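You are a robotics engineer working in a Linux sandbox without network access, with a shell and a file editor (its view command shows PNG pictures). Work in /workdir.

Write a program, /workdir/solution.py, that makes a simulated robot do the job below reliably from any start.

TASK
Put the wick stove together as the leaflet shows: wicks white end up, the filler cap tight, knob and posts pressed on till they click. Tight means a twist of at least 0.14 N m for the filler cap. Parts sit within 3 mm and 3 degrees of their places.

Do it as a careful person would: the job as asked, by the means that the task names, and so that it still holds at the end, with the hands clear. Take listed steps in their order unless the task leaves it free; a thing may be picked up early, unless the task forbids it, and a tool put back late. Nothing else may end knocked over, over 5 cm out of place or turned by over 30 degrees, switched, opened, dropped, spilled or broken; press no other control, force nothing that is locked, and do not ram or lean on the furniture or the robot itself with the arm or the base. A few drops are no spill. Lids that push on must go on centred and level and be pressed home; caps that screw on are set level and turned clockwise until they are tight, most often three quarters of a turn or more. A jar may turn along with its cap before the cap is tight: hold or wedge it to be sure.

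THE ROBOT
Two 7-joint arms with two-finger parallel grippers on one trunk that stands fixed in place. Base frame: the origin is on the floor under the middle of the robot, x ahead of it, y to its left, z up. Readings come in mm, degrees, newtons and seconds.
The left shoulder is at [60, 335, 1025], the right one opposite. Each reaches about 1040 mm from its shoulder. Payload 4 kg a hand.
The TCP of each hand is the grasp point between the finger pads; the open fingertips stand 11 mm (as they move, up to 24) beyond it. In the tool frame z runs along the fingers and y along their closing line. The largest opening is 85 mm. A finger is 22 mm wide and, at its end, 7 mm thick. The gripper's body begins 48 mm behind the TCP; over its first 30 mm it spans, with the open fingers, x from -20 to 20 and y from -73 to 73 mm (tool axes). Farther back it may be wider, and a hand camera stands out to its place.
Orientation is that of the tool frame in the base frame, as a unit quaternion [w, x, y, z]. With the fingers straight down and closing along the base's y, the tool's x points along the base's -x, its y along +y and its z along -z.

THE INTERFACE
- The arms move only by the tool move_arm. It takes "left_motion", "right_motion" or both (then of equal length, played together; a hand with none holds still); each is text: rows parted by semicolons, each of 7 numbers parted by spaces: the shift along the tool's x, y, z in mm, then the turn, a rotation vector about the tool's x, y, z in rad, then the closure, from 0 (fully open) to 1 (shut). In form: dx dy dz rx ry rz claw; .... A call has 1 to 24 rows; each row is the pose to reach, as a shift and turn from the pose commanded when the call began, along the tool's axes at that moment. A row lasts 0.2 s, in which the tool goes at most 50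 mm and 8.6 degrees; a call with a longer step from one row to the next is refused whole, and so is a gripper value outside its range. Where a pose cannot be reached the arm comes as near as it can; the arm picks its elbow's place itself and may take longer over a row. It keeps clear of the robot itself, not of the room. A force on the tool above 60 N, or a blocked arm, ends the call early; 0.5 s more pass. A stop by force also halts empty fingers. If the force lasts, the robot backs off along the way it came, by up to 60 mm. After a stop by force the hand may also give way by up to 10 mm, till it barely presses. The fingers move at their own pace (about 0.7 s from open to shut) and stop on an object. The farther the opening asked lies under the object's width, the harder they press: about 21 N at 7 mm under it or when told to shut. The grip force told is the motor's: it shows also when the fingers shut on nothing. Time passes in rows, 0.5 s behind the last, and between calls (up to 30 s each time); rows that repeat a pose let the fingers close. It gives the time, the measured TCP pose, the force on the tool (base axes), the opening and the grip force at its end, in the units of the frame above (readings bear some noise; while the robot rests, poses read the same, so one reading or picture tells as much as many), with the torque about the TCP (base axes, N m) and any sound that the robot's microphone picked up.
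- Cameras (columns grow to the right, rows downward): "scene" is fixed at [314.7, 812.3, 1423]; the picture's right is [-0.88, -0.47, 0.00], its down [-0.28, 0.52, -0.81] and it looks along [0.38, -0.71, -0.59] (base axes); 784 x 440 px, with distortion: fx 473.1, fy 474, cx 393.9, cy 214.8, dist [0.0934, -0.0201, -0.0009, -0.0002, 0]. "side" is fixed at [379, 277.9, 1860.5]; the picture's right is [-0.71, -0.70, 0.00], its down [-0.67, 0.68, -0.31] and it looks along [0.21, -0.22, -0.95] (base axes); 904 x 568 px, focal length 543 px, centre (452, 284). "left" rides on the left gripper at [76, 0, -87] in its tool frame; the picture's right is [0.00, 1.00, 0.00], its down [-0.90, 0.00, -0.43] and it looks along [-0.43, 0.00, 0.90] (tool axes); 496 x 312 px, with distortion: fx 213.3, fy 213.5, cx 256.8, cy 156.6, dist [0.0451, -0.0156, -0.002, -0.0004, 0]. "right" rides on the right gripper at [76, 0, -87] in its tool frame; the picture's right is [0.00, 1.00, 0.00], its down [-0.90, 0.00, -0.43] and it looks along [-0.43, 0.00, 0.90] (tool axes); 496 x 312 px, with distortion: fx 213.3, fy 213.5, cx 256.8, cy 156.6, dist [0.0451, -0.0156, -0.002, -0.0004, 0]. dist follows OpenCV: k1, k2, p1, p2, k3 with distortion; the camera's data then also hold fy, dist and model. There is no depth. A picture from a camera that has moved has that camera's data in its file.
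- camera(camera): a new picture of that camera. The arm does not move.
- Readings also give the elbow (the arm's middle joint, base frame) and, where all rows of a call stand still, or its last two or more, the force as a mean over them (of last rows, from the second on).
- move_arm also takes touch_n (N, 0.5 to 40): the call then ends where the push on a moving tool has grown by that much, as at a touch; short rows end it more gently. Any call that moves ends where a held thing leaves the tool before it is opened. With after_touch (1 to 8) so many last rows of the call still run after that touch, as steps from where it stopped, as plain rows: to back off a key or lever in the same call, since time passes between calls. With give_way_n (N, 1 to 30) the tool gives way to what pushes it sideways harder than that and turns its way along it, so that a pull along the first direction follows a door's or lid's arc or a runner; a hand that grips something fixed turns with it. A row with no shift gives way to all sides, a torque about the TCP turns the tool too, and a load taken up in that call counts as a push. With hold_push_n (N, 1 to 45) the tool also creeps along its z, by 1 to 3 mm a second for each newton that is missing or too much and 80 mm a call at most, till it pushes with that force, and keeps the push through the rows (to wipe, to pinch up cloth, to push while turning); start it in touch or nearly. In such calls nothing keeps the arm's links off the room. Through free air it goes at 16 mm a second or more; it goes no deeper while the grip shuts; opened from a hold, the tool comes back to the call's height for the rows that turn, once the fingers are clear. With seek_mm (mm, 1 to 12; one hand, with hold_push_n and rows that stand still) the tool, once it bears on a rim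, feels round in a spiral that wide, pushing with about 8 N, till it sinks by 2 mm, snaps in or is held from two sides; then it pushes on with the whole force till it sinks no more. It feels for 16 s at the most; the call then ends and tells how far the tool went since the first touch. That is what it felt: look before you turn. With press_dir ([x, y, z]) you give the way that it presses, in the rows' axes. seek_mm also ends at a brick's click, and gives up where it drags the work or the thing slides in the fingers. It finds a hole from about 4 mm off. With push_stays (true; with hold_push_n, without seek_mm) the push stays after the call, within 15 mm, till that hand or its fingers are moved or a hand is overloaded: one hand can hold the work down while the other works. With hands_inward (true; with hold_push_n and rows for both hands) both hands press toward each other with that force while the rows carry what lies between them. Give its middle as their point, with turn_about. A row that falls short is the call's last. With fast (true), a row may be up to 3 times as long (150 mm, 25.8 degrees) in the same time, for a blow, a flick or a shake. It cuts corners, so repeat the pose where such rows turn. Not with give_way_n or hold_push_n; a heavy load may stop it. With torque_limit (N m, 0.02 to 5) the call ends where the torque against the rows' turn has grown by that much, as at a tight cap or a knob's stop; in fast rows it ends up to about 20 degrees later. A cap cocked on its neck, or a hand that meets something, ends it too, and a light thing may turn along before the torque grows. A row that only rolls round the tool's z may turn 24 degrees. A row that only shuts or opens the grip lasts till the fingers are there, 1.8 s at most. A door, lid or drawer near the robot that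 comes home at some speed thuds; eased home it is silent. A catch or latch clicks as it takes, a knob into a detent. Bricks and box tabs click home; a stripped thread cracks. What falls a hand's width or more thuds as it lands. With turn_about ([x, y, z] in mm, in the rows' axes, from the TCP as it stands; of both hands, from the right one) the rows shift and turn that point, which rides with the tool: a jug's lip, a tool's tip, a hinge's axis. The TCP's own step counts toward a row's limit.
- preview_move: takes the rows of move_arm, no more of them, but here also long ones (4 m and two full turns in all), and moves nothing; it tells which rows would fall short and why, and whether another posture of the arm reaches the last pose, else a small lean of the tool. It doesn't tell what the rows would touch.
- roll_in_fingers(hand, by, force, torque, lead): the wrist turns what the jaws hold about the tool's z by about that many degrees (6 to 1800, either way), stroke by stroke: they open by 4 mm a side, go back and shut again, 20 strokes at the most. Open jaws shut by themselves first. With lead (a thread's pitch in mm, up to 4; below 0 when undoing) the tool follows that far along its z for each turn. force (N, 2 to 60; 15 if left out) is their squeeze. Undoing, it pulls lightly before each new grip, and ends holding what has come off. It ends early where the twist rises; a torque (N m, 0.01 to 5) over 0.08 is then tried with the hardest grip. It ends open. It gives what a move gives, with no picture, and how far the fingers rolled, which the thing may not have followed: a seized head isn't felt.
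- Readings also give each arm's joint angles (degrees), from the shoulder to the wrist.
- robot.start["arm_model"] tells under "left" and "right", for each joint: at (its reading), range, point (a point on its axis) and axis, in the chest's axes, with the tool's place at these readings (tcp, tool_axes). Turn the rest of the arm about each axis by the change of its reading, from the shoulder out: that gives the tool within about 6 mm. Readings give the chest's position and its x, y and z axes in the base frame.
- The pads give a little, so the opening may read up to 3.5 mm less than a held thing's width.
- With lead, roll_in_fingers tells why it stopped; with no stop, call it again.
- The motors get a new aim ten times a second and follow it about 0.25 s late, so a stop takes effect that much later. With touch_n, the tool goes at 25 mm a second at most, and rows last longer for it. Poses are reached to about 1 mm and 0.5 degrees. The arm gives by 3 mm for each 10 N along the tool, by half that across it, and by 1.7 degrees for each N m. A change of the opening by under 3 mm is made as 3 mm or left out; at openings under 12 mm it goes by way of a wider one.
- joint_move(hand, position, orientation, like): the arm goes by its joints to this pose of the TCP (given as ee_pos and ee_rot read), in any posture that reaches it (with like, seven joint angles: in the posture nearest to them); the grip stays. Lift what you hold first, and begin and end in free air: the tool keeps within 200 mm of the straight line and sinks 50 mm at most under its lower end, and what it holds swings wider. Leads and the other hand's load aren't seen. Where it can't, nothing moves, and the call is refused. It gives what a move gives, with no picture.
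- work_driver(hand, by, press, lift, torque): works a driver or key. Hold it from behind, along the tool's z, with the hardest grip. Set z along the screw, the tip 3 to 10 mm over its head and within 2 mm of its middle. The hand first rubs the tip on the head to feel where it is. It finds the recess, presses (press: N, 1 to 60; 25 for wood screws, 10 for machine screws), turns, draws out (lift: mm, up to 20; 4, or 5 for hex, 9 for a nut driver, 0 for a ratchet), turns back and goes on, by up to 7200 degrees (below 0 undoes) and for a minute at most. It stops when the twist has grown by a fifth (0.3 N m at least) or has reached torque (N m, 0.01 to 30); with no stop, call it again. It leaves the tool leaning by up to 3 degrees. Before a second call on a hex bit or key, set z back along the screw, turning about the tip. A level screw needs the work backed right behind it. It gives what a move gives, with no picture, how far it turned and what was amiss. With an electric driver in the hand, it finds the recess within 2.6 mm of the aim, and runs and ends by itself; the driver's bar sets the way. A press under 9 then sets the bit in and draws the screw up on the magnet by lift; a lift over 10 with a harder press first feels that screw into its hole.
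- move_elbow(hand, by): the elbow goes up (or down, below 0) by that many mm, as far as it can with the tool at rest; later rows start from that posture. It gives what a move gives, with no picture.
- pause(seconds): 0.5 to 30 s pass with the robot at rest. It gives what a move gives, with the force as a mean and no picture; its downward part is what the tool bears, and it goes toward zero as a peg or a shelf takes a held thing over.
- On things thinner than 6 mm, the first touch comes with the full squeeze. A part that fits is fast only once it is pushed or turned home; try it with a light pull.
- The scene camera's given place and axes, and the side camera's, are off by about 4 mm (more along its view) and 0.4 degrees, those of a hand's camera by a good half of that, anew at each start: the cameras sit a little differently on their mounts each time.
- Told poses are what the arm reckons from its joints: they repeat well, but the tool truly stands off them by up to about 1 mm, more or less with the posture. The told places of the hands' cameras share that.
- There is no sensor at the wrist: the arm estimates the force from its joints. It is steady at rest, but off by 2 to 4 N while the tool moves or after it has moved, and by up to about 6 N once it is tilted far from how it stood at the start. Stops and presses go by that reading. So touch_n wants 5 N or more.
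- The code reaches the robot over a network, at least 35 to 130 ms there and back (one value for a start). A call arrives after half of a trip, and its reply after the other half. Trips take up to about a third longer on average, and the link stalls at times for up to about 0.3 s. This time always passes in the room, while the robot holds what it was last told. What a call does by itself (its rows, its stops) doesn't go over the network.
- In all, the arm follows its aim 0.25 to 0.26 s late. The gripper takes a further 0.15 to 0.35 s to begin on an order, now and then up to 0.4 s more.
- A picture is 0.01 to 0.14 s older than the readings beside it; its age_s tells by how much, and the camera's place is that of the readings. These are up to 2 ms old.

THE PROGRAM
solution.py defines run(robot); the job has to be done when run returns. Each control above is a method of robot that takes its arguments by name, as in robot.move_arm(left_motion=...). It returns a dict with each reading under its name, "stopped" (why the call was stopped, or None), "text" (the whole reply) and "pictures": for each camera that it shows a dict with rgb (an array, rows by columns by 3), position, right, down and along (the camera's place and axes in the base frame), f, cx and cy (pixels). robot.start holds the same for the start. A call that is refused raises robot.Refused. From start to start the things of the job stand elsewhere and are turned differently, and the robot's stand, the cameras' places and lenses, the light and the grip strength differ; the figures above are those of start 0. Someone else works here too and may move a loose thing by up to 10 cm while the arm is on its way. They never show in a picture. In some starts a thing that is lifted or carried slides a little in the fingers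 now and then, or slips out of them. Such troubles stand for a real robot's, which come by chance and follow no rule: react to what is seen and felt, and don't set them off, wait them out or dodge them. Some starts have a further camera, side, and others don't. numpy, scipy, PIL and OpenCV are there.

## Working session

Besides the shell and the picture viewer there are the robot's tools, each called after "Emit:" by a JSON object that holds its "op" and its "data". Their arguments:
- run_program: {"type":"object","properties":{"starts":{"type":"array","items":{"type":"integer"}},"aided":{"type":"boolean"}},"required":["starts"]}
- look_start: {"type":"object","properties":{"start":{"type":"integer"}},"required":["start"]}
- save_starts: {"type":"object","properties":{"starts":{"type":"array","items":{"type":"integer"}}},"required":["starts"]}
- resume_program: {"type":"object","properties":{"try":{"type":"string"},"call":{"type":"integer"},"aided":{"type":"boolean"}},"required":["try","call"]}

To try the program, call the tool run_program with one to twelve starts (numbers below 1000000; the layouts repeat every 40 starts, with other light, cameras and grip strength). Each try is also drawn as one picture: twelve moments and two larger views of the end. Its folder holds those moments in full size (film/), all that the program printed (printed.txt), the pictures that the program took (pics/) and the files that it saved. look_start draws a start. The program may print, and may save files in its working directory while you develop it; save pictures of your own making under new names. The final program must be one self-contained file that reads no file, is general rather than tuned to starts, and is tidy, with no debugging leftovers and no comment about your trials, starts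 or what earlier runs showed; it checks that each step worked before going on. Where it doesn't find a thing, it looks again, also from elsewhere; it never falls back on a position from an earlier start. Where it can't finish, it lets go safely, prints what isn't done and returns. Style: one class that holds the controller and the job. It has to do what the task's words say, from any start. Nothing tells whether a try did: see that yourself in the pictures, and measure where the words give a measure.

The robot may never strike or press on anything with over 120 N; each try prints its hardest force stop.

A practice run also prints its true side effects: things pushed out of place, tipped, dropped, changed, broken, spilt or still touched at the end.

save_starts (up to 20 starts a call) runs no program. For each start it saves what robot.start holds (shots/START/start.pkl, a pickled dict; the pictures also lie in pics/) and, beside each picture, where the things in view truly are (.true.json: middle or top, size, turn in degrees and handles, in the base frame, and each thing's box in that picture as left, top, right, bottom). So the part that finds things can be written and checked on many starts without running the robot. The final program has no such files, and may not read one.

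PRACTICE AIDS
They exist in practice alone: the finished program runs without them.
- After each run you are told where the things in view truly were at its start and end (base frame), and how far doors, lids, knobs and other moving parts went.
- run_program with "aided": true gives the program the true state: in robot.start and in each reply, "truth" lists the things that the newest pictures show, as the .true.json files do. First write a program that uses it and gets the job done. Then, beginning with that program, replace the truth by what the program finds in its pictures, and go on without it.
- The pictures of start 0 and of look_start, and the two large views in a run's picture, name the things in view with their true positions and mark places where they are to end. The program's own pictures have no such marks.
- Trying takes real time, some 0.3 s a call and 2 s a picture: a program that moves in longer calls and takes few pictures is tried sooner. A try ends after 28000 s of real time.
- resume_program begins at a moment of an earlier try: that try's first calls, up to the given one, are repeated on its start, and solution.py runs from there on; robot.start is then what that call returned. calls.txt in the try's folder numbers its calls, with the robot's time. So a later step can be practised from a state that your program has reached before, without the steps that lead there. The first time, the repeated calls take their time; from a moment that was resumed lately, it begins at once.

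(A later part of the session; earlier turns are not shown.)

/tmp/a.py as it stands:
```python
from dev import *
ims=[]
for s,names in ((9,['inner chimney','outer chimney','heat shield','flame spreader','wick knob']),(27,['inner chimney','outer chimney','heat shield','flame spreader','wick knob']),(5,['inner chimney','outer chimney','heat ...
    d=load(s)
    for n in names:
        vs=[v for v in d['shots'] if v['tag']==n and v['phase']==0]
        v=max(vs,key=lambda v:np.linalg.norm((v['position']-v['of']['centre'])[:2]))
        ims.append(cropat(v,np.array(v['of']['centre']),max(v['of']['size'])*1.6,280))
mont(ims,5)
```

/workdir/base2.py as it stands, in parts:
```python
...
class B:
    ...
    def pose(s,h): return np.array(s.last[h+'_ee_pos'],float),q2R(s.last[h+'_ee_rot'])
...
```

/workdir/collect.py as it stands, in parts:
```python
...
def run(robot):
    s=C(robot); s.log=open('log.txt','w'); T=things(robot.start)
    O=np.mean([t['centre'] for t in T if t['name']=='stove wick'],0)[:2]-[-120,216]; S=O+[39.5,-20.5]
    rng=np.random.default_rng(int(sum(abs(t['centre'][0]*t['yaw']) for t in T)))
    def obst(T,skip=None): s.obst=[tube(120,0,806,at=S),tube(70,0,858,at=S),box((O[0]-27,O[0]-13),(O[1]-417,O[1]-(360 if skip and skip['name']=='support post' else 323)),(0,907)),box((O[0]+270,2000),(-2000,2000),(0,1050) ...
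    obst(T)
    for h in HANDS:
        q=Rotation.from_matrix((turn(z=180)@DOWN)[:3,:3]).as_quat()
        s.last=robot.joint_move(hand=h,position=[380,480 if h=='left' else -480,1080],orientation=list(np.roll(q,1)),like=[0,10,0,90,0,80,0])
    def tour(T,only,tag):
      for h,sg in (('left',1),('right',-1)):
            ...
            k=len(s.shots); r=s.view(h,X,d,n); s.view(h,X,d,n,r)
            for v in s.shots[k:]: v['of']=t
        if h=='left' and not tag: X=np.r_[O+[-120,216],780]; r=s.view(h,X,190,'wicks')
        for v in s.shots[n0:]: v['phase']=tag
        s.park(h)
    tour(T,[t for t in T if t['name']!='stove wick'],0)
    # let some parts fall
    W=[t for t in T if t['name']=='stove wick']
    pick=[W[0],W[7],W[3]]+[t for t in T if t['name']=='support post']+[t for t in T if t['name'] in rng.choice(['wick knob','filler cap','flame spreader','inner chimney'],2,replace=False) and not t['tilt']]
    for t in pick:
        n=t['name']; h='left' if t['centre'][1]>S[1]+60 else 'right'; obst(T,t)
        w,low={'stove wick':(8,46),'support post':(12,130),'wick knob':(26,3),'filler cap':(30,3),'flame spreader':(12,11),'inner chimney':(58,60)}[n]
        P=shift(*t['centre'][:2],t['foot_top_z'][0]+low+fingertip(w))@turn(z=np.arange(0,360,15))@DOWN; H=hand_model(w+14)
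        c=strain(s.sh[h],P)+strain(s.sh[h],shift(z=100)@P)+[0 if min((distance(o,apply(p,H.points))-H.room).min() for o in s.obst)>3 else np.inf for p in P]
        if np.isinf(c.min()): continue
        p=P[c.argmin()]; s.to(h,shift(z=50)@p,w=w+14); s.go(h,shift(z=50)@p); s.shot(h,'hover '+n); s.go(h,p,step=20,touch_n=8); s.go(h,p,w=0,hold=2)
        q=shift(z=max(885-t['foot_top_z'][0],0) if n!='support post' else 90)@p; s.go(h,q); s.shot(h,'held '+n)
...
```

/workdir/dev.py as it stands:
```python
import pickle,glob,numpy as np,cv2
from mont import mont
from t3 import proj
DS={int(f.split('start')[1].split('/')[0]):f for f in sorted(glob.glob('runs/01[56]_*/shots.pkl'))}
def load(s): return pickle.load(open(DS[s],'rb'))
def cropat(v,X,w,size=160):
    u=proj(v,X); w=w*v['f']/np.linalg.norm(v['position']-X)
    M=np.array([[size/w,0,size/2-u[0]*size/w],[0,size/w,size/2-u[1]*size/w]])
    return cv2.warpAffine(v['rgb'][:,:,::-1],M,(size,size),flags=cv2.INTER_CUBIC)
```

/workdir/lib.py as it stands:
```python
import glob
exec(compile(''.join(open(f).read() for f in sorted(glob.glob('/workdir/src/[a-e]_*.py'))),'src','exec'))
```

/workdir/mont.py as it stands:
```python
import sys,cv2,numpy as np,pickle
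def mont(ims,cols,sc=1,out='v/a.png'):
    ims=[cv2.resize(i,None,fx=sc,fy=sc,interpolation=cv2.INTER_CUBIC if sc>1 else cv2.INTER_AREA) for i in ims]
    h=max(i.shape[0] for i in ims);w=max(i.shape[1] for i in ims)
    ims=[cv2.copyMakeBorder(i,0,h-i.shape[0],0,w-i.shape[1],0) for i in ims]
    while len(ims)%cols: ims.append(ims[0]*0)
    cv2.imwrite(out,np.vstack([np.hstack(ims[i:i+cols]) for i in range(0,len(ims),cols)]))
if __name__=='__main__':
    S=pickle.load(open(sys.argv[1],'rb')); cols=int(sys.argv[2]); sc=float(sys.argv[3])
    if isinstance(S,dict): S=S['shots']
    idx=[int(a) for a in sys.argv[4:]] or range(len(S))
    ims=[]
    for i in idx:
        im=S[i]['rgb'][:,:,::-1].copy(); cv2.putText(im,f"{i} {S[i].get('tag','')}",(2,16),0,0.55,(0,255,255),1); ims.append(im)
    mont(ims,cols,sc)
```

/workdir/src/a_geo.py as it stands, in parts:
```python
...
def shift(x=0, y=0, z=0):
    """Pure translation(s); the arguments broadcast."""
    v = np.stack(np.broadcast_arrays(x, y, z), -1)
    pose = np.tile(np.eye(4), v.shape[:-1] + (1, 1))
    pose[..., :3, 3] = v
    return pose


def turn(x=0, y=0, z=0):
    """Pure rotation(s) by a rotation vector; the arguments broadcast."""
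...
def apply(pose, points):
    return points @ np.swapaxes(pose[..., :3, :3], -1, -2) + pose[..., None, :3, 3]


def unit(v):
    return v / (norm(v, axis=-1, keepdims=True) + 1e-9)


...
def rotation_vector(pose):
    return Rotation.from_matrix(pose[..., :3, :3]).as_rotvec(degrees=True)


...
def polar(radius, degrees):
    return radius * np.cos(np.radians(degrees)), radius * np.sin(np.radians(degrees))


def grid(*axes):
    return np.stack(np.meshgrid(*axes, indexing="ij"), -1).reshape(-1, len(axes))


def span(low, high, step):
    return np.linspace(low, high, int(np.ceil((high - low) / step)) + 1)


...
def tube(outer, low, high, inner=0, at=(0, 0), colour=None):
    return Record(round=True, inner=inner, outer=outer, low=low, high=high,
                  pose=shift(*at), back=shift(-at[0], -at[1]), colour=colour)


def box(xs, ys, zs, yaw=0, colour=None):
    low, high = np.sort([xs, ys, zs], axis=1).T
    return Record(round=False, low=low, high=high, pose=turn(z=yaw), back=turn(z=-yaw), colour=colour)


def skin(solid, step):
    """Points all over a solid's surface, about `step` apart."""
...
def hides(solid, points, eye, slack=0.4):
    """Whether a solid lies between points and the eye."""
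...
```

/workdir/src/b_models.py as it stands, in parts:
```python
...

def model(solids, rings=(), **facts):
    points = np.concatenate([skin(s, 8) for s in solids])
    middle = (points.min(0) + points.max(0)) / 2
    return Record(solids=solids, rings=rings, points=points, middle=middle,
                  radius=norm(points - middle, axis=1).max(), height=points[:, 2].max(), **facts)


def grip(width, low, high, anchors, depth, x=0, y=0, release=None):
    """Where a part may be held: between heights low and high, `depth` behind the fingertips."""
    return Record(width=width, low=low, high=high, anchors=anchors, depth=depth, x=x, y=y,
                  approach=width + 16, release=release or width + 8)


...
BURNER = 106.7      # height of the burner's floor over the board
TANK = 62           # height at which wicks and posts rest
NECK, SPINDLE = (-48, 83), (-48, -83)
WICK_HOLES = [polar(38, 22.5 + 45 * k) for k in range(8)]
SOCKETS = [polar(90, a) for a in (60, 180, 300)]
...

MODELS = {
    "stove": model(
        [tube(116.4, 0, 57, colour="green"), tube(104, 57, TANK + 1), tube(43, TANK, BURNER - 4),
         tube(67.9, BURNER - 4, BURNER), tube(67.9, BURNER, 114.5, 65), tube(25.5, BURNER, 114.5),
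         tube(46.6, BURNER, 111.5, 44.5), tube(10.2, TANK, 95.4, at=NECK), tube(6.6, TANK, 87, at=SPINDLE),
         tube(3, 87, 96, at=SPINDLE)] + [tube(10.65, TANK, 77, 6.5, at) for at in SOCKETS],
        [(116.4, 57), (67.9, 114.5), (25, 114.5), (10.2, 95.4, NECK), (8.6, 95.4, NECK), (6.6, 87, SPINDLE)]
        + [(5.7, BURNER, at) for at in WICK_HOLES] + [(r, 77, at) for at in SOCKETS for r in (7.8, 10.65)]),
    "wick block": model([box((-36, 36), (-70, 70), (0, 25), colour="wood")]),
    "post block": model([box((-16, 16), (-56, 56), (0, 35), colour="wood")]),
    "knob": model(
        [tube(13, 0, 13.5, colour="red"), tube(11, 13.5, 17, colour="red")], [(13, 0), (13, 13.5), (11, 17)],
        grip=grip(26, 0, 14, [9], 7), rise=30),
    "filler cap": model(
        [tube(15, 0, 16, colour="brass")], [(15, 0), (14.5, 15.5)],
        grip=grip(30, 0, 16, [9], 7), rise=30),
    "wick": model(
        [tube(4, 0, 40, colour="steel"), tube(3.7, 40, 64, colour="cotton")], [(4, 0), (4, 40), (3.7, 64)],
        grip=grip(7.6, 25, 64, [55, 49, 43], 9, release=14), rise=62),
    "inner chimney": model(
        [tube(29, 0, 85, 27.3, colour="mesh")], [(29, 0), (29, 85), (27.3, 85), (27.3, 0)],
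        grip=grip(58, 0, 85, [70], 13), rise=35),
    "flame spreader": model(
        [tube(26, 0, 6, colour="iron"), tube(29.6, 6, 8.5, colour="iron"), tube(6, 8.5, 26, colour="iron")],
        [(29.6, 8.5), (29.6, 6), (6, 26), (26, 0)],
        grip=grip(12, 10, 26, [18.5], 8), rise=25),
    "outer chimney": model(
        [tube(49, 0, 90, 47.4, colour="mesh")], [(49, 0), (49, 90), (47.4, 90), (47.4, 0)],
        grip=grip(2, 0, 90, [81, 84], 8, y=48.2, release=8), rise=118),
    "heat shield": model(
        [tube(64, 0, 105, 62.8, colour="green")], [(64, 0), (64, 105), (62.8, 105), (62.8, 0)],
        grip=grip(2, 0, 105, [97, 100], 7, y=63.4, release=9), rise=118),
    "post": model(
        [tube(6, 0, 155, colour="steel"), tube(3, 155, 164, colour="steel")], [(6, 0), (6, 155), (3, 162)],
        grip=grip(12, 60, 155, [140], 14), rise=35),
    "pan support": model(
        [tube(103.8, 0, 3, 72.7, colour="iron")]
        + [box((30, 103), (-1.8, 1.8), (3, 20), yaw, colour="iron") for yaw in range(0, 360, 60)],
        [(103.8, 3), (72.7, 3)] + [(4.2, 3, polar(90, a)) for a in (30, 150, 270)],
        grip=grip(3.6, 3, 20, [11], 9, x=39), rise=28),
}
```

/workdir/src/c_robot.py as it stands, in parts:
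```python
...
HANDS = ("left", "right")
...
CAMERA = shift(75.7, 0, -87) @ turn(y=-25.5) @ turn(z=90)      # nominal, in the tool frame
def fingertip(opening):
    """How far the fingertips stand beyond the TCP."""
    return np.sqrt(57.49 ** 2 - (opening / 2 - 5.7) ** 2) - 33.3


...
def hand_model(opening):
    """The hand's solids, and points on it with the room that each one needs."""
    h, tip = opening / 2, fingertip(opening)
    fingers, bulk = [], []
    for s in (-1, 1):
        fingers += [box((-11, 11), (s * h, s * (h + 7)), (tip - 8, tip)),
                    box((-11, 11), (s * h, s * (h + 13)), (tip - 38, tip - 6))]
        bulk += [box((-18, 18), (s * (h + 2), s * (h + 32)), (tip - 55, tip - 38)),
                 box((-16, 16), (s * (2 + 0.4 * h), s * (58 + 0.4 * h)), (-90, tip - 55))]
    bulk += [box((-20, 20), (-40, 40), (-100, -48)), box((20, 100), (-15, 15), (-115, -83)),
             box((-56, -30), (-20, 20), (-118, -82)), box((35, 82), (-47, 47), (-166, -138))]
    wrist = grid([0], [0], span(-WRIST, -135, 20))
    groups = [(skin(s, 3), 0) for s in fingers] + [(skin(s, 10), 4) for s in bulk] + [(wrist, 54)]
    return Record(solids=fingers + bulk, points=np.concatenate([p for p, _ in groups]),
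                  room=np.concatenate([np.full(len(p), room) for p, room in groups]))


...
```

View /workdir/v/a.png

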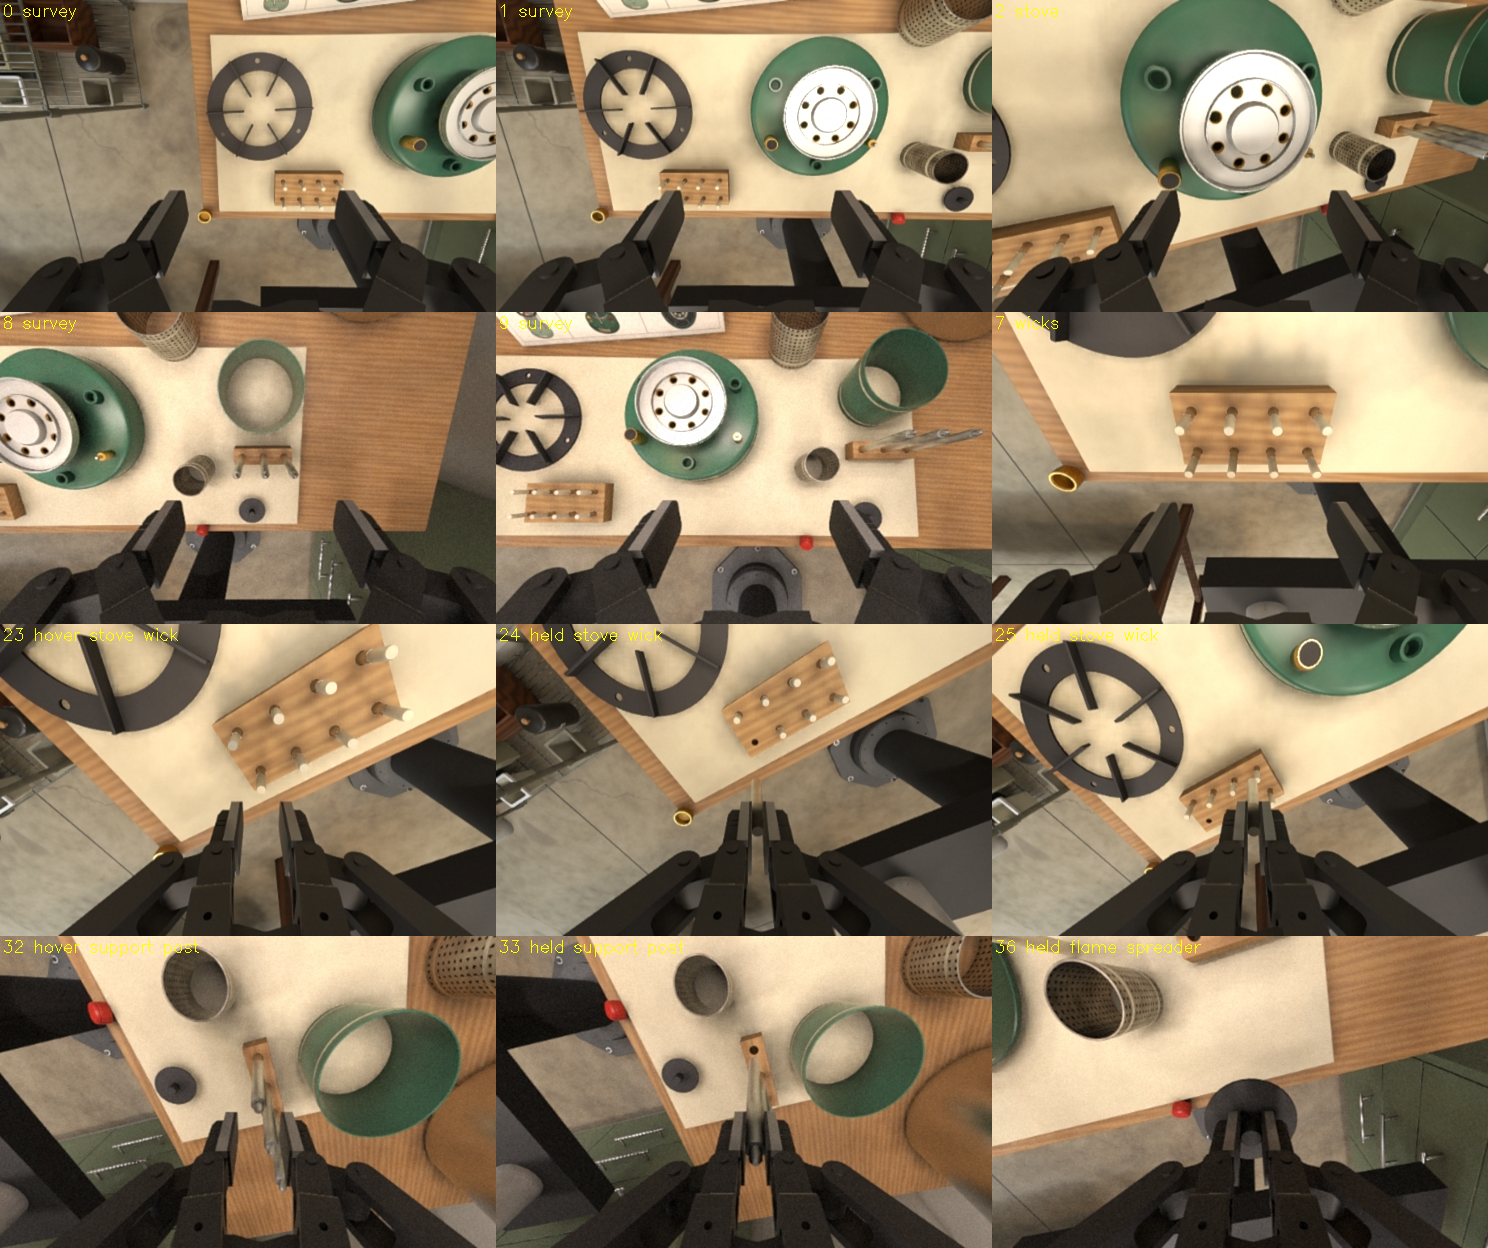

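```bash
cd /workdir; cp /tmp/a.py x1.py; python3 x1.py
```

```text
(no output)
```

View /workdir/v/a.png

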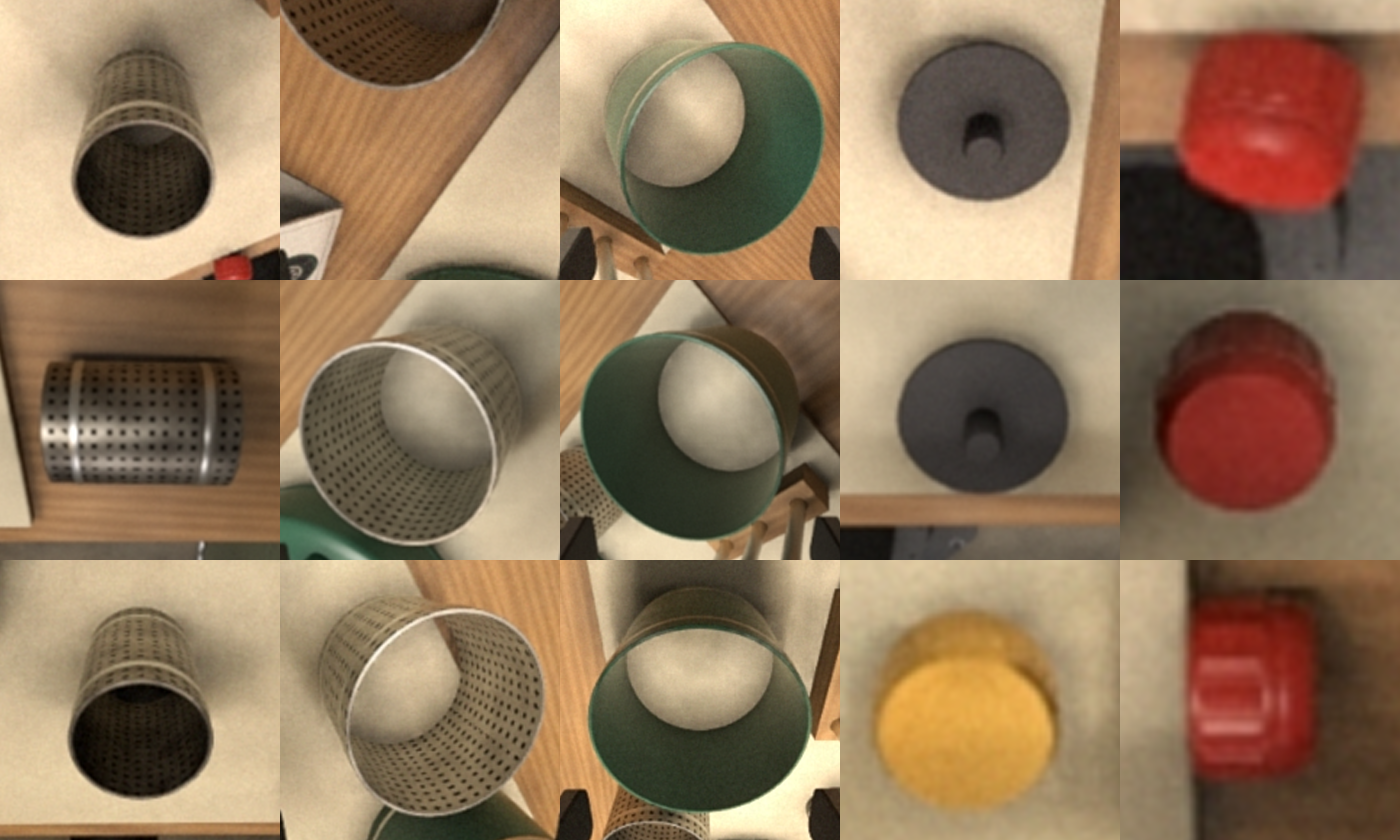

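```bash
cd /workdir; python3 - <<'EOF'
import re
s=open('src/b_models.py').read()
old=s[s.index('def model('):s.index('def grip(')]
new='''def ring(radius, z, at=(0, 0)):
    """Points and tangents of a level circle."""
    a = np.linspace(0, 360, int(14 + 0.7 * radius), endpoint=False)
    x, y = polar(1, a)
    return np.c_[at[0] + radius * x, at[1] + radius * y, z + 0 * x, -y, x, 0 * x]


def line(start, end, step=6, pose=np.eye(4)):
    """Points and tangents of a straight edge."""
    start, end = apply(pose, np.array([start, end], float))
    count = int(2 + norm(end - start) / step)
    along = (np.arange(count)[:, None] + 0.5) / count
    return np.c_[start + along * (end - start), np.tile(unit(end - start), (count, 1))]


def frame(x, y, z):
    """The edges of a level rectangle with half sides x and y."""
    corners = [(x, y, z), (-x, y, z), (-x, -y, z), (x, -y, z)]
    return [line(corners[k - 1], corners[k]) for k in range(4)]


def model(solids, edges, **facts):
    """A rigid thing. The sides of its coloured tubes count as edges, too."""
    points = np.concatenate([skin(s, 8) for s in solids])
    middle = (points.min(0) + points.max(0)) / 2
    return Record(solids=solids, edges=np.concatenate(edges), points=points, middle=middle,
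                  radius=norm(points - middle, axis=1).max(), height=points[:, 2].max(), **facts)


'''
s=s.replace(old,new)
s=s[:s.index('MODELS = {')]+'''MODELS = {
    "stove": model(
        [tube(116.4, 0, 57, colour="green"), tube(104, 57, TANK + 1), tube(43, TANK, BURNER - 4),
         tube(67.9, BURNER - 4, BURNER), tube(67.9, BURNER, 114.5, 65), tube(25.5, BURNER, 114.5),
         tube(46.6, BURNER, 111.5, 44.5), tube(10.2, TANK, 95.4, at=NECK), tube(6.6, TANK, 87, at=SPINDLE),
         tube(3, 87, 96, at=SPINDLE)] + [tube(10.65, TANK, 77, 6.5, at) for at in SOCKETS],
        [ring(116.4, 57), ring(67.9, 114.5), ring(25, 114.5), ring(8.6, 95.4, NECK), ring(6.6, 87, SPINDLE)]
        + [ring(5.7, BURNER, at) for at in WICK_HOLES] + [ring(r, 77, at) for at in SOCKETS for r in (7.8, 10.65)]),
    "wick block": model([box((-36, 36), (-70, 70), (0, 25), colour="wood")], frame(36, 70, 25) + frame(36, 70, 0)),
    "post block": model([box((-16, 16), (-56, 56), (0, 35), colour="wood")], frame(16, 56, 35) + frame(16, 56, 0)),
    "knob": model(
        [tube(13, 0, 13.5, colour="red"), tube(11, 13.5, 17, colour="red")], [ring(13, 0), ring(13, 13.5), ring(11, 17)],
        grip=grip(26, 0, 14, [9], 7), rise=30),
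    "filler cap": model(
        [tube(15, 0, 16, colour="brass")], [ring(15, 0), ring(14.5, 16), ring(11.5, 0)],
        grip=grip(30, 0, 16, [9], 7), rise=30),
    "wick": model(
        [tube(4, 0, 40, colour="steel"), tube(3.7, 40, 64, colour="cotton")], [ring(4, 0), ring(4, 40), ring(3.7, 64)],
        grip=grip(7.6, 25, 64, [55, 49, 43], 9, release=14), rise=62),
    "inner chimney": model(
        [tube(29, 0, 85, 27.3, colour="mesh")], [ring(r, z) for r in (29, 27.3) for z in (0, 85)],
        grip=grip(58, 0, 85, [70], 13), rise=35),
    "flame spreader": model(
        [tube(26, 0, 6, colour="iron"), tube(29.6, 6, 8.5, colour="iron"), tube(6, 8.5, 26, colour="iron")],
        [ring(29.6, 8.5), ring(29.6, 6), ring(6, 26), ring(26, 0)],
        grip=grip(12, 10, 26, [18.5], 8), rise=25),
    "outer chimney": model(
        [tube(49, 0, 90, 47.4, colour="mesh")], [ring(r, z) for r in (49, 47.4) for z in (0, 90)],
        grip=grip(2, 0, 90, [81, 84], 8, y=48.2, release=8), rise=118),
    "heat shield": model(
        [tube(64, 0, 105, 62.8, colour="green")], [ring(r, z) for r in (64, 62.8) for z in (0, 105)],
        grip=grip(2, 0, 105, [97, 100], 7, y=63.4, release=9), rise=118),
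    "post": model(
        [tube(6, 0, 155, colour="steel"), tube(3, 155, 164, colour="steel")], [ring(6, 0), ring(6, 155), ring(3, 162)],
        grip=grip(12, 60, 155, [140], 14), rise=35),
    "pan support": model(
        [tube(103.8, 0, 3, 72.7, colour="iron")]
        + [box((30, 103), (-1.8, 1.8), (3, 20), yaw, colour="iron") for yaw in range(0, 360, 60)],
        [ring(103.8, 3), ring(72.7, 3)] + [ring(4.2, 3, polar(90, a)) for a in (30, 150, 270)]
        + [line((30, y, z), (72, y, z), 8, turn(z=yaw)) for yaw in range(0, 360, 60) for y in (-1.8, 1.8) for z in (3, 20)],
        grip=grip(3.6, 3, 20, [11], 9, x=39), rise=28),
}
'''
open('src/b_models.py','w').write(s)
EOF
cat > src/d_views.py <<'EOF'


# ------------------------------------------------------------------ pictures

def make_view(picture, pose, tool, opening):
    """An undistorted picture taken from `pose`; `free` marks the pixels that the hand leaves open."""
    height, width = picture["rgb"].shape[:2]
    lens = np.array([[picture["f"], 0, picture["cx"]], [0, picture.get("fy", picture["f"]), picture["cy"]], [0, 0, 1]])
    x, y = cv2.initUndistortRectifyMap(lens, np.array(picture.get("dist", [0.0] * 5), float), None, lens,
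                                       (width, height), cv2.CV_32FC1)
    image = cv2.remap(picture["rgb"].astype(np.float32), x, y, cv2.INTER_CUBIC, borderMode=cv2.BORDER_REPLICATE)
    view = Record(image=image.clip(0, 255), lens=lens, pose=pose, eye=pose[:3, 3], maps={})
    free = ((x > 3) & (x < width - 4) & (y > 3) & (y < height - 4)).astype(np.uint8)
    if tool is not None:
        for solid in hand_model(round(opening)).fingers:
            pixels = project(view, apply(tool, grid(*zip(solid.low, solid.high))))
            cv2.fillConvexPoly(free, cv2.convexHull(pixels.round().astype(np.int32)), 0)
    view.free = cv2.erode(free, np.ones((3, 3), np.uint8), borderValue=0) > 0
    view.tone = 64 * np.log(view.image + 40)
    return view


def project(view, points):
    p = (points - view.eye) @ (view.pose[:3, :3] @ view.lens.T)
    return p[..., :2] / np.maximum(p[..., 2:], 1e-3)


def pixel_index(view, pixels):
    """Row and column of the nearest pixels; what lies outside falls on the border, which is never free."""
    height, width = view.free.shape
    return ((pixels[..., 1] + 0.5).clip(0, height - 1).astype(int),
            (pixels[..., 0] + 0.5).clip(0, width - 1).astype(int))


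def outline(shape, poses, view, blockers=(), stride=1):
    """A model's edges as a view shows them: points, pixels, normals in the picture, and which ones are seen."""
    eye = apply(inv(poses), view.eye[None])
    edges = [np.broadcast_to(shape.edges[::stride], poses.shape[:-2] + shape.edges[::stride].shape)]
    for solid in shape.solids:
        if solid.round and solid.colour and solid.high - solid.low > 10:
            z = line((0, 0, solid.low), (0, 0, solid.high), 3.5 * stride)[:, 2]
            bearing = np.arctan2(eye[..., 1], eye[..., 0])
            spread = np.arccos(np.minimum(solid.outer / norm(eye[..., :2], axis=-1), 1))
            for a in (bearing - spread, bearing + spread):
                edges.append(np.stack(np.broadcast_arrays(solid.outer * np.cos(a), solid.outer * np.sin(a), z, 0, 0, 1), -1))
    edges = np.concatenate(edges, -2)
    points = apply(poses, edges[..., :3])
    pixels = project(view, points)
    tangents = project(view, apply(poses, edges[..., :3] + edges[..., 3:])) - pixels
    seen = view.free[pixel_index(view, pixels)]
    for solid in shape.solids:
        seen &= ~hides(solid, edges[..., :3], eye)
    for thing in blockers:
        back = inv(thing.pose)
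        for solid in thing.shape.solids:
            seen[seen] = ~hides(solid, apply(back, points[seen]), apply(back, view.eye[None]))
    return points, pixels, unit(tangents[..., ::-1] * [1, -1]), seen


def nearest_edges(view, pixels, normals, reach):
    """The offsets along the normals at which the picture has an edge, and the edges' contrast."""
    steps = np.arange(-reach - 2.5, reach + 2.51, 0.5)
    profile = 0
    for aside in (-1, 0, 1):
        spots = (pixels + aside * normals[:, ::-1] * [1, -1])[:, None] + steps[:, None] * normals[:, None]
        profile = profile + cv2.remap(view.tone, spots.astype(np.float32), None, cv2.INTER_CUBIC) / 3
    slope = 2 * norm(ndimage.gaussian_filter1d(profile, 1.3, axis=1, order=1), axis=2)
    before, here, after = slope[:, :-2], slope[:, 1:-1], slope[:, 2:]
    steps = steps[1:-1]
    peaks = here * (here >= before) * (here > after) * (abs(steps) <= reach) * np.exp(-0.5 * (steps / reach) ** 2)
    best = np.arange(len(pixels)), peaks.argmax(1)
    bend = np.minimum(before[best] - 2 * here[best] + after[best], -1e-6)
    return steps[best[1]] + (0.25 * (before[best] - after[best]) / bend).clip(-0.5, 0.5), peaks[best]


def fit(shape, pose, views, sigma, reaches=(4, 3, 2, 1.5, 1.5), blockers=(), pivot=None):
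    """The pose near `pose` that lays a model's edges on those of the pictures.

    sigma tells how far it may stray: along and about the axes of `pivot`.
    """
    pivot = shift(*apply(pose, shape.middle[None])[0]) if pivot is None else pivot
    axes, stiffness, change = pivot[:3, :3], np.diag(1 / np.square(sigma)), np.zeros(6)
    moved = pose
    for reach in reaches:
        slopes, offsets, weights = [np.zeros((0, 6))], [[]], [[]]
        for view in views:
            points, pixels, normals, seen = outline(shape, moved, view, blockers)
            if not seen.any():
                continue
            points, pixels, normals = points[seen], pixels[seen], normals[seen]
            offset, contrast = nearest_edges(view, pixels, normals, reach)
            pull = np.stack([((project(view, points + 0.1 * axis) - pixels) * normals).sum(1) * 10 for axis in axes.T], 1)
            slopes.append(np.c_[pull, np.radians(np.cross((points - pivot[:3, 3]) @ axes, pull))])
            offsets.append(offset)
            weights.append(contrast ** 2 / (contrast ** 2 + 25))
        slopes, offsets, weights = (np.concatenate(v) for v in (slopes, offsets, weights))
        offsets = offsets + slopes @ change
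        for scale in (reach, reach / 2, reach / 3, reach / 3):
            weighted = slopes.T * weights / (1 + ((offsets - slopes @ change) / scale) ** 2)
            change = np.linalg.solve(weighted @ slopes + stiffness, weighted @ offsets)
        moved = pivot @ shift(*change[:3]) @ turn(*change[3:]) @ inv(pivot) @ pose
    return moved


def calibrate(pictures, opening):
    """Where a hand's camera truly sits in the tool frame, from the open fingers in its pictures."""
    tip, edges = fingertip(opening), []
    for y in (-opening / 2, opening / 2):
        s = np.sign(y)
        edges += [line((-11, y, tip - 33), (-11, y, tip - 6), 2), line((-7, y, tip), (7, y, tip), 2),
                  line((9.6, y + 2 * s, tip - 1.8), (9.6, y + 5 * s, tip - 1.8), 0.8),
                  line((11, y + 6.5 * s, tip - 5), (11, y + 6.5 * s, tip - 30), 2.5),
                  line((11, y + 2 * s, tip - 37.5), (11, y + 5.5 * s, tip - 37.5), 0.8)]
    views = [make_view(picture, CAMERA, None, opening) for picture in pictures]
    fingers = fit(Record(solids=[], edges=np.concatenate(edges)), np.eye(4), views, [3] * 3 + [0.1] * 3,
                  (12, 10, 8, 6, 4, 3, 2, 1.5, 1.2, 1.2), pivot=CAMERA)
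    return inv(fingers) @ CAMERA
EOF
python3 - <<'EOF'
s=open('/workdir/src/c_robot.py').read()
s=s.replace("return Record(solids=fingers + bulk,","return Record(fingers=fingers + bulk[:4],")
open('/workdir/src/c_robot.py','w').write(s)
EOF
cat >> dev.py <<'EOF'
from lib import *
np.set_printoptions(precision=2,suppress=True,linewidth=200)
def campose(v):
    C=np.eye(4);C[:3]=np.column_stack([v[k] for k in ('right','down','along','position')]); return C
def prep(s,mode='tool'):
    d=load(s); d['mount']={}
    for h in HANDS:
        V=[v for v in d['shots'] if v['cam']==h and v['width']>84][:3]
        d['mount'][h]=calibrate(V,V[0]['width'])
    for v in d['shots']:
        if v['cam'] not in HANDS: continue
        T=campose(v)@inv(CAMERA)
        if mode=='tool': T[:3,3]=v['tool'][:3,3]
        v['T']=T; v['view']=make_view(v,T@d['mount'][v['cam']],T,v['width']); v['view'].hand=v['cam']
    return d
def show(view,items,X=None,w=None,size=240,mask=False,img=None):
    im=(view.image[:,:,::-1] if img is None else np.dstack([img*255]*3)).clip(0,255).astype(np.uint8).copy()
    if mask: im[~view.free]=im[~view.free]//2+np.array([100,0,0],np.uint8)
    if X is None: M=np.array([[1.,0,0],[0,1,0]]); sz=im.shape[1::-1]
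    else:
        u=project(view,np.array(X,float)); k=size/(w*view.lens[0,0]/norm(view.eye-X)); M=np.array([[k,0,size/2-u[0]*k],[0,k,size/2-u[1]*k]]); sz=(size,size)
    im=cv2.warpAffine(im,M,sz,flags=cv2.INTER_CUBIC)
    for shape,pose,*c in items:
        _,px,_,seen=outline(shape,pose,view)
        for p in px[seen]@M[:,:2].T+M[:,2]: cv2.circle(im,tuple((p*16).astype(int)),14,c[0] if c else (255,0,255),-1,cv2.LINE_AA,4)
    return im
def label(im,t): cv2.putText(im,t,(2,12),0,0.42,(0,255,255),1); return im
NAME={'stove wick':'wick','wick knob':'knob','support post':'post'}
EOF
cat > x1.py <<'EOF'
from dev import *
import time
for s in DS:
  for mode in ('tool','cam'):
    d=prep(s,mode); S=shift(*(d['O']+[39.5,-20.5]),742); out=f'{s} {mode:4}'
    for h in HANDS:
        V=[v['view'] for v in d['shots'] if v['cam']==h and v['tag'] in('survey','stove') and v['phase']==0]
        t=time.time();P=fit(MODELS['stove'],S,V,[5,5,5,.01,.01,3]); P1=fit(MODELS['stove'],S,V[-1:],[5,5,5,.01,.01,3])
        D=inv(CAMERA)@d['mount'][h]
        out+=f" | {P[:3,3]-S[:3,3]} {P1[:3,3]-S[:3,3]} {rotation_vector(P)[2]:.2f}"+(f" {np.r_[D[:3,3],rotation_vector(D)]}" if 0 else '')
    print(out)
EOF
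time python3 x1.py
```

```text
13 tool | [0.94 0.19 1.76] [0.78 0.13 1.27] 0.07 | [ 1.   -0.01  2.24] [ 1.21 -0.08  2.54] -0.01
13 cam  | [1.03 0.25 2.42] [0.86 0.18 1.92] 0.06 | [0.93 0.06 1.1 ] [ 1.21 -0.01  1.62] -0.02
27 tool | [-0.75  0.49 -1.  ] [-0.78  0.25 -0.87] -0.13 | [-0.32  0.42  0.23] [-0.29  0.67  0.7 ] 0.06
27 cam  | [-1.09  0.62 -0.16] [-1.2   0.4  -0.08] -0.10 | [-0.12  0.32 -0.71] [-0.01  0.56 -0.22] 0.08
5 tool | [0.55 0.79 1.16] [0.3  0.31 1.93] 0.12 | [0.84 0.75 0.69] [0.84 0.79 0.64] -0.00
5 cam  | [0.46 0.7  1.88] [0.22 0.22 2.58] 0.13 | [ 0.91  0.66 -0.03] [0.92 0.69 0.17] 0.01
9 tool | [1.35 0.37 1.31] [0.96 0.29 0.91] 0.07 | [ 0.12 -0.47  0.26] [ 0.32 -0.35  0.48] 0.20
9 cam  | [1.53 0.34 2.16] [1.11 0.25 1.76] 0.08 | [ 0.35 -0.28 -0.83] [ 0.5  -0.07 -0.55] 0.19
12 tool | [0.53 1.06 1.08] [0.48 0.91 0.84] -0.14 | [0.86 0.81 2.06] [0.74 0.79 1.6 ] -0.04
12 cam  | [0.71 0.91 2.08] [0.72 0.81 2.02] -0.15 | [1.1  0.98 1.06] [1.01 1.01 0.59] -0.07
15 tool | [1.92 1.52 0.47] [1.48 1.34 1.5 ] 0.42 | [0.33 0.09 1.04] [0.41 0.23 0.9 ] 0.13
15 cam  | [2.02 1.6  1.31] [1.59 1.4  2.47] 0.45 | [0.37 0.14 0.1 ] [0.46 0.3  0.35] 0.12
22 tool | [2.49 0.99 1.07] [1.97 0.74 1.03] 0.21 | [0.07 0.85 1.56] [0.05 0.91 1.5 ] -0.01
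22 cam  | [2.36 0.95 2.  ] [1.81 0.68 2.02] 0.20 | [0.12 0.67 0.83] [0.12 0.67 0.72] -0.02
31 tool | [ 2.18 -0.3   0.56] [ 1.75 -0.41  0.74] 0.15 | [0.24 1.57 1.89] [0.54 1.31 2.17] -0.03
31 cam  | [ 2.01 -0.09  1.18] [ 1.63 -0.2   1.25] 0.11 | [0.39 1.87 1.21] [0.75 1.61 1.68] -0.02
33 tool | [0.91 0.25 0.56] [0.71 0.1  0.14] 0.25 | [ 0.87 -0.16  0.76] [0.66 0.12 1.42] 0.11
33 cam  | [1.11 0.5  1.16] [0.88 0.29 0.92] 0.25 | [ 0.76 -0.17 -0.36] [0.69 0.09 0.15] 0.14
38 tool | [ 0.77  1.8  -0.89] [ 0.32  1.56 -1.35] 0.05 | [0.39 0.93 1.45] [0.29 0.95 1.01] 0.02
38 cam  | [1.02 2.04 0.22] [ 0.59  1.79 -0.39] 0.05 | [0.7  1.21 0.51] [0.71 1.22 0.49] 0.02
4 tool | [0.11 1.37 0.09] [0.3  1.18 0.82] -0.25 | [0.41 0.08 0.81] [0.21 0.12 0.71] -0.05
4 cam  | [0.02 1.59 0.92] [0.16 1.29 1.55] -0.23 | [ 0.38  0.05 -0.33] [ 0.42  0.14 -0.24] -0.05
real	0m8.988s
user	0m10.896s
sys	0m0.947s
```

```bash
cd /workdir; cat > x2.py <<'EOF'
from dev import *
import collections
st=collections.defaultdict(list)
for s in DS:
    d=prep(s); S=shift(*(d['O']+[40,-20]),742.8)
    for h in HANDS:
        V=[v for v in d['shots'] if v['cam']==h and v['phase' if 'phase' in v else 'tag']==0]
        px=np.concatenate([v['view'].image[v['view'].free] for v in V[:2]]); L=px.sum(1); a,b=np.percentile(L,[75,92]); W=np.median(px[(L>=a)&(L<=b)],0)
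        print(s,h,W.round(),end='  ')
        def take(n,view,P):
            u=project(view,P); i=pixel_index(view,u); ok=view.free[i]; c=(cv2.GaussianBlur(view.image,(0,0),0.7)[i][ok]+8)/(W+8)
            if len(c): st[n].append(np.log(c))
        for v in V:
            w=v['view']
            if v['tag']=='survey':
                take('tank',w,apply(S,ring(110,55)[:,:3])); take('table',w,apply(S,grid(span(-100,100,20),[-520,-560,-600],[-12])))
                take('board',w,apply(S,grid(span(-130,100,20),[135,-135],[0])))
            t=v.get('of')
            if v['tag']=='wicks':
                for u in d['truth'][0]:
                    if u['name']=='stove wick': take('cotton',w,np.array(u['centre'])+np.array([[0,0,z] for z in (16,22,28)])); take('ferrule',w,np.array(u['centre'])+np.array([[0,0,z] for z in (0,4)]))
            if t and not t['tilt']:
                n=NAME.get(t['name'],t['name']); m=MODELS[n]; P=shift(*t['centre'][:2],t['foot_top_z'][0])@turn(z=t['yaw'])
                P=fit(m,P,[w],[3,3,1,.1,.1,2]); pts=m.points
                if n in('knob','filler cap','flame spreader','post'): pts=m.middle+(pts-m.middle)*[.7,.7,.8]
                if n=='post': pts=pts[pts[:,2]>50]
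                if n=='pan support': pts=ring(85,3)[:,:3]
                take(n,w,apply(P,pts))
    print()
for n,c in st.items():
    f=lambda c:np.c_[c[:,0]-c[:,1],c[:,2]-c[:,1],c.mean(1)]
    a=f(np.concatenate(c)); m=np.array([np.median(f(k),0) for k in c])
    print(f'{n:15} R-G',np.percentile(a[:,0],[5,25,50,75,95]),'B-G',np.percentile(a[:,1],[5,25,50,75,95]),'L',np.percentile(a[:,2],[5,25,50,75,95]))
EOF
python3 x2.py
```

```text
13 left [166. 153. 130.]  13 right [159. 148. 129.]  
27 left [208. 193. 162.]  27 right [209. 192. 162.]  
5 left [255. 253. 216.]  5 right [233. 212. 172.]  
9 left [238. 214. 172.]  9 right [248. 222. 185.]  
12 left [193. 177. 155.]  12 right [196. 186. 168.]  
15 left [253. 234. 205.]  15 right [225. 208. 184.]  
22 left [180. 177. 144.]  22 right [194. 184. 148.]  
31 left [227. 217. 180.]  31 right [238. 223. 187.]  
33 left [223. 201. 163.]  33 right [233. 213. 171.]  
38 left [157. 150. 128.]  38 right [177. 171. 151.]  
4 left [182. 167. 135.]  4 right [168. 154. 129.]  
tank            R-G [-0.51 -0.44 -0.39 -0.32 -0.06] B-G [-0.13 -0.09 -0.07 -0.04  0.06] L [-0.84 -0.74 -0.67 -0.58 -0.25]
board           R-G [-0.47 -0.03 -0.01  0.    0.03] B-G [-0.11 -0.02 -0.01  0.01  0.09] L [-0.78 -0.17 -0.03  0.04  0.12]
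pan support     R-G [-0.04 -0.03 -0.02 -0.    0.07] B-G [0.06 0.1  0.12 0.14 0.15] L [-1.52 -1.19 -1.06 -0.94 -0.79]
filler cap      R-G [-0.08 -0.04  0.16  0.22  0.29] B-G [-0.63 -0.58 -0.52 -0.13  0.15] L [-0.72 -0.41 -0.19  0.18  0.26]
knob            R-G [0.05 0.73 0.87 0.95 1.02] B-G [-0.09 -0.02  0.01  0.04  0.07] L [-1.46 -1.05 -0.89 -0.74 -0.53]
cotton          R-G [-0.01  0.02  0.04  0.07  0.13] B-G [-0.14 -0.09 -0.06 -0.02  0.03] L [-0.82 -0.57 -0.39 -0.2   0.07]
ferrule         R-G [0.05 0.08 0.12 0.18 0.24] B-G [-0.29 -0.2  -0.13 -0.09 -0.07] L [-1.14 -0.87 -0.69 -0.53 -0.39]
table           R-G [-0.13  0.2   0.21  0.22  0.23] B-G [-0.27 -0.24 -0.22 -0.2  -0.13] L [-0.96 -0.59 -0.53 -0.48 -0.4 ]
inner chimney   R-G [0.   0.02 0.04 0.07 0.13] B-G [-0.2  -0.11 -0.07 -0.03  0.03] L [-1.93 -1.39 -0.82 -0.57 -0.3 ]
outer chimney   R-G [-0.01  0.01  0.03  0.05  0.17] B-G [-0.19 -0.09 -0.06 -0.04  0.04] L [-1.23 -0.95 -0.75 -0.5  -0.21]
post            R-G [-0.02  0.    0.03  0.06  0.12] B-G [-0.14 -0.09 -0.06 -0.03  0.03] L [-1.   -0.77 -0.56 -0.43 -0.29]
heat shield     R-G [-0.34 -0.22 -0.12 -0.03  0.04] B-G [-0.17 -0.12 -0.09 -0.07 -0.04] L [-1.53 -1.34 -1.06 -0.75 -0.44]
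flame spreader  R-G [-0.04 -0.03 -0.02 -0.    0.03] B-G [0.08 0.11 0.13 0.14 0.15] L [-1.98 -1.37 -1.17 -0.98 -0.85]
```

```bash
cd /workdir; cat > x1.py <<'EOF'
from dev import *
# board extent relative to the stove
for s in DS:
    d=prep(s); S=shift(*(d['O']+[40,-20]),742.8); V=[v['view'] for v in d['shots'] if v['tag']=='survey' and v['phase']==0]
    S=fit(MODELS['stove'],S,V,[5,5,1,.01,.01,3]); out=[]
    for a,b in (((-230,-400,0),(-230,400,0)),((130,-400,0),(130,400,0)),((-200,-430,0),(100,-430,0)),((-200,435,0),(100,435,0)),((-258,-400,-12),(-258,400,-12)),((-200,465,-12),(100,465,-12))):
        m=Record(solids=[],edges=line(a,b),middle=(np.array(a)+b)/2)
        P=fit(m,S,V,[10,10,.01,.01,.01,.01],(6,4,3,2,1.5)); out.append(apply(inv(S)@P,m.middle[None])[0][0 if a[0]==b[0] else 1])
    print(s,np.array(out))
d=prep(9); S=shift(*(d['O']+[40,-20]),742.8)
m=Record(solids=[],edges=np.concatenate([line((x,-600,-12),(x,500,-12),10) for x in (200,250,300)]+frame(1,1,0)))
mont([show(v['view'],[(m,S)],mask=True) for v in d['shots'] if v['tag']=='survey'][:4]+[show(d['shots'][i]['view'],[],mask=True) for i in (23,33)],3)
EOF
python3 x1.py
```

```text
13 [-224.2   134.07 -428.11  427.46 -248.33  466.35]
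27 [-224.21  134.5  -429.63  429.49 -248.09  468.83]
5 [-224.34  134.69 -428.77  430.19 -248.66  468.92]
9 [-224.27  134.17 -429.35  429.3  -248.17  469.04]
12 [-223.38  134.31 -427.39  428.91 -247.2   467.95]
15 [-224.48  135.08 -429.62  430.67 -248.49  470.4 ]
22 [-223.25  133.68 -428.91  428.46 -247.63  467.98]
31 [-223.1   133.77 -428.35  427.01 -247.18  466.66]
33 [-223.97  134.8  -429.28  429.29 -248.24  468.57]
38 [-223.87  134.03 -429.18  427.97 -247.76  467.29]
4 [-224.52  134.42 -430.49  430.96 -249.48  470.27]
```

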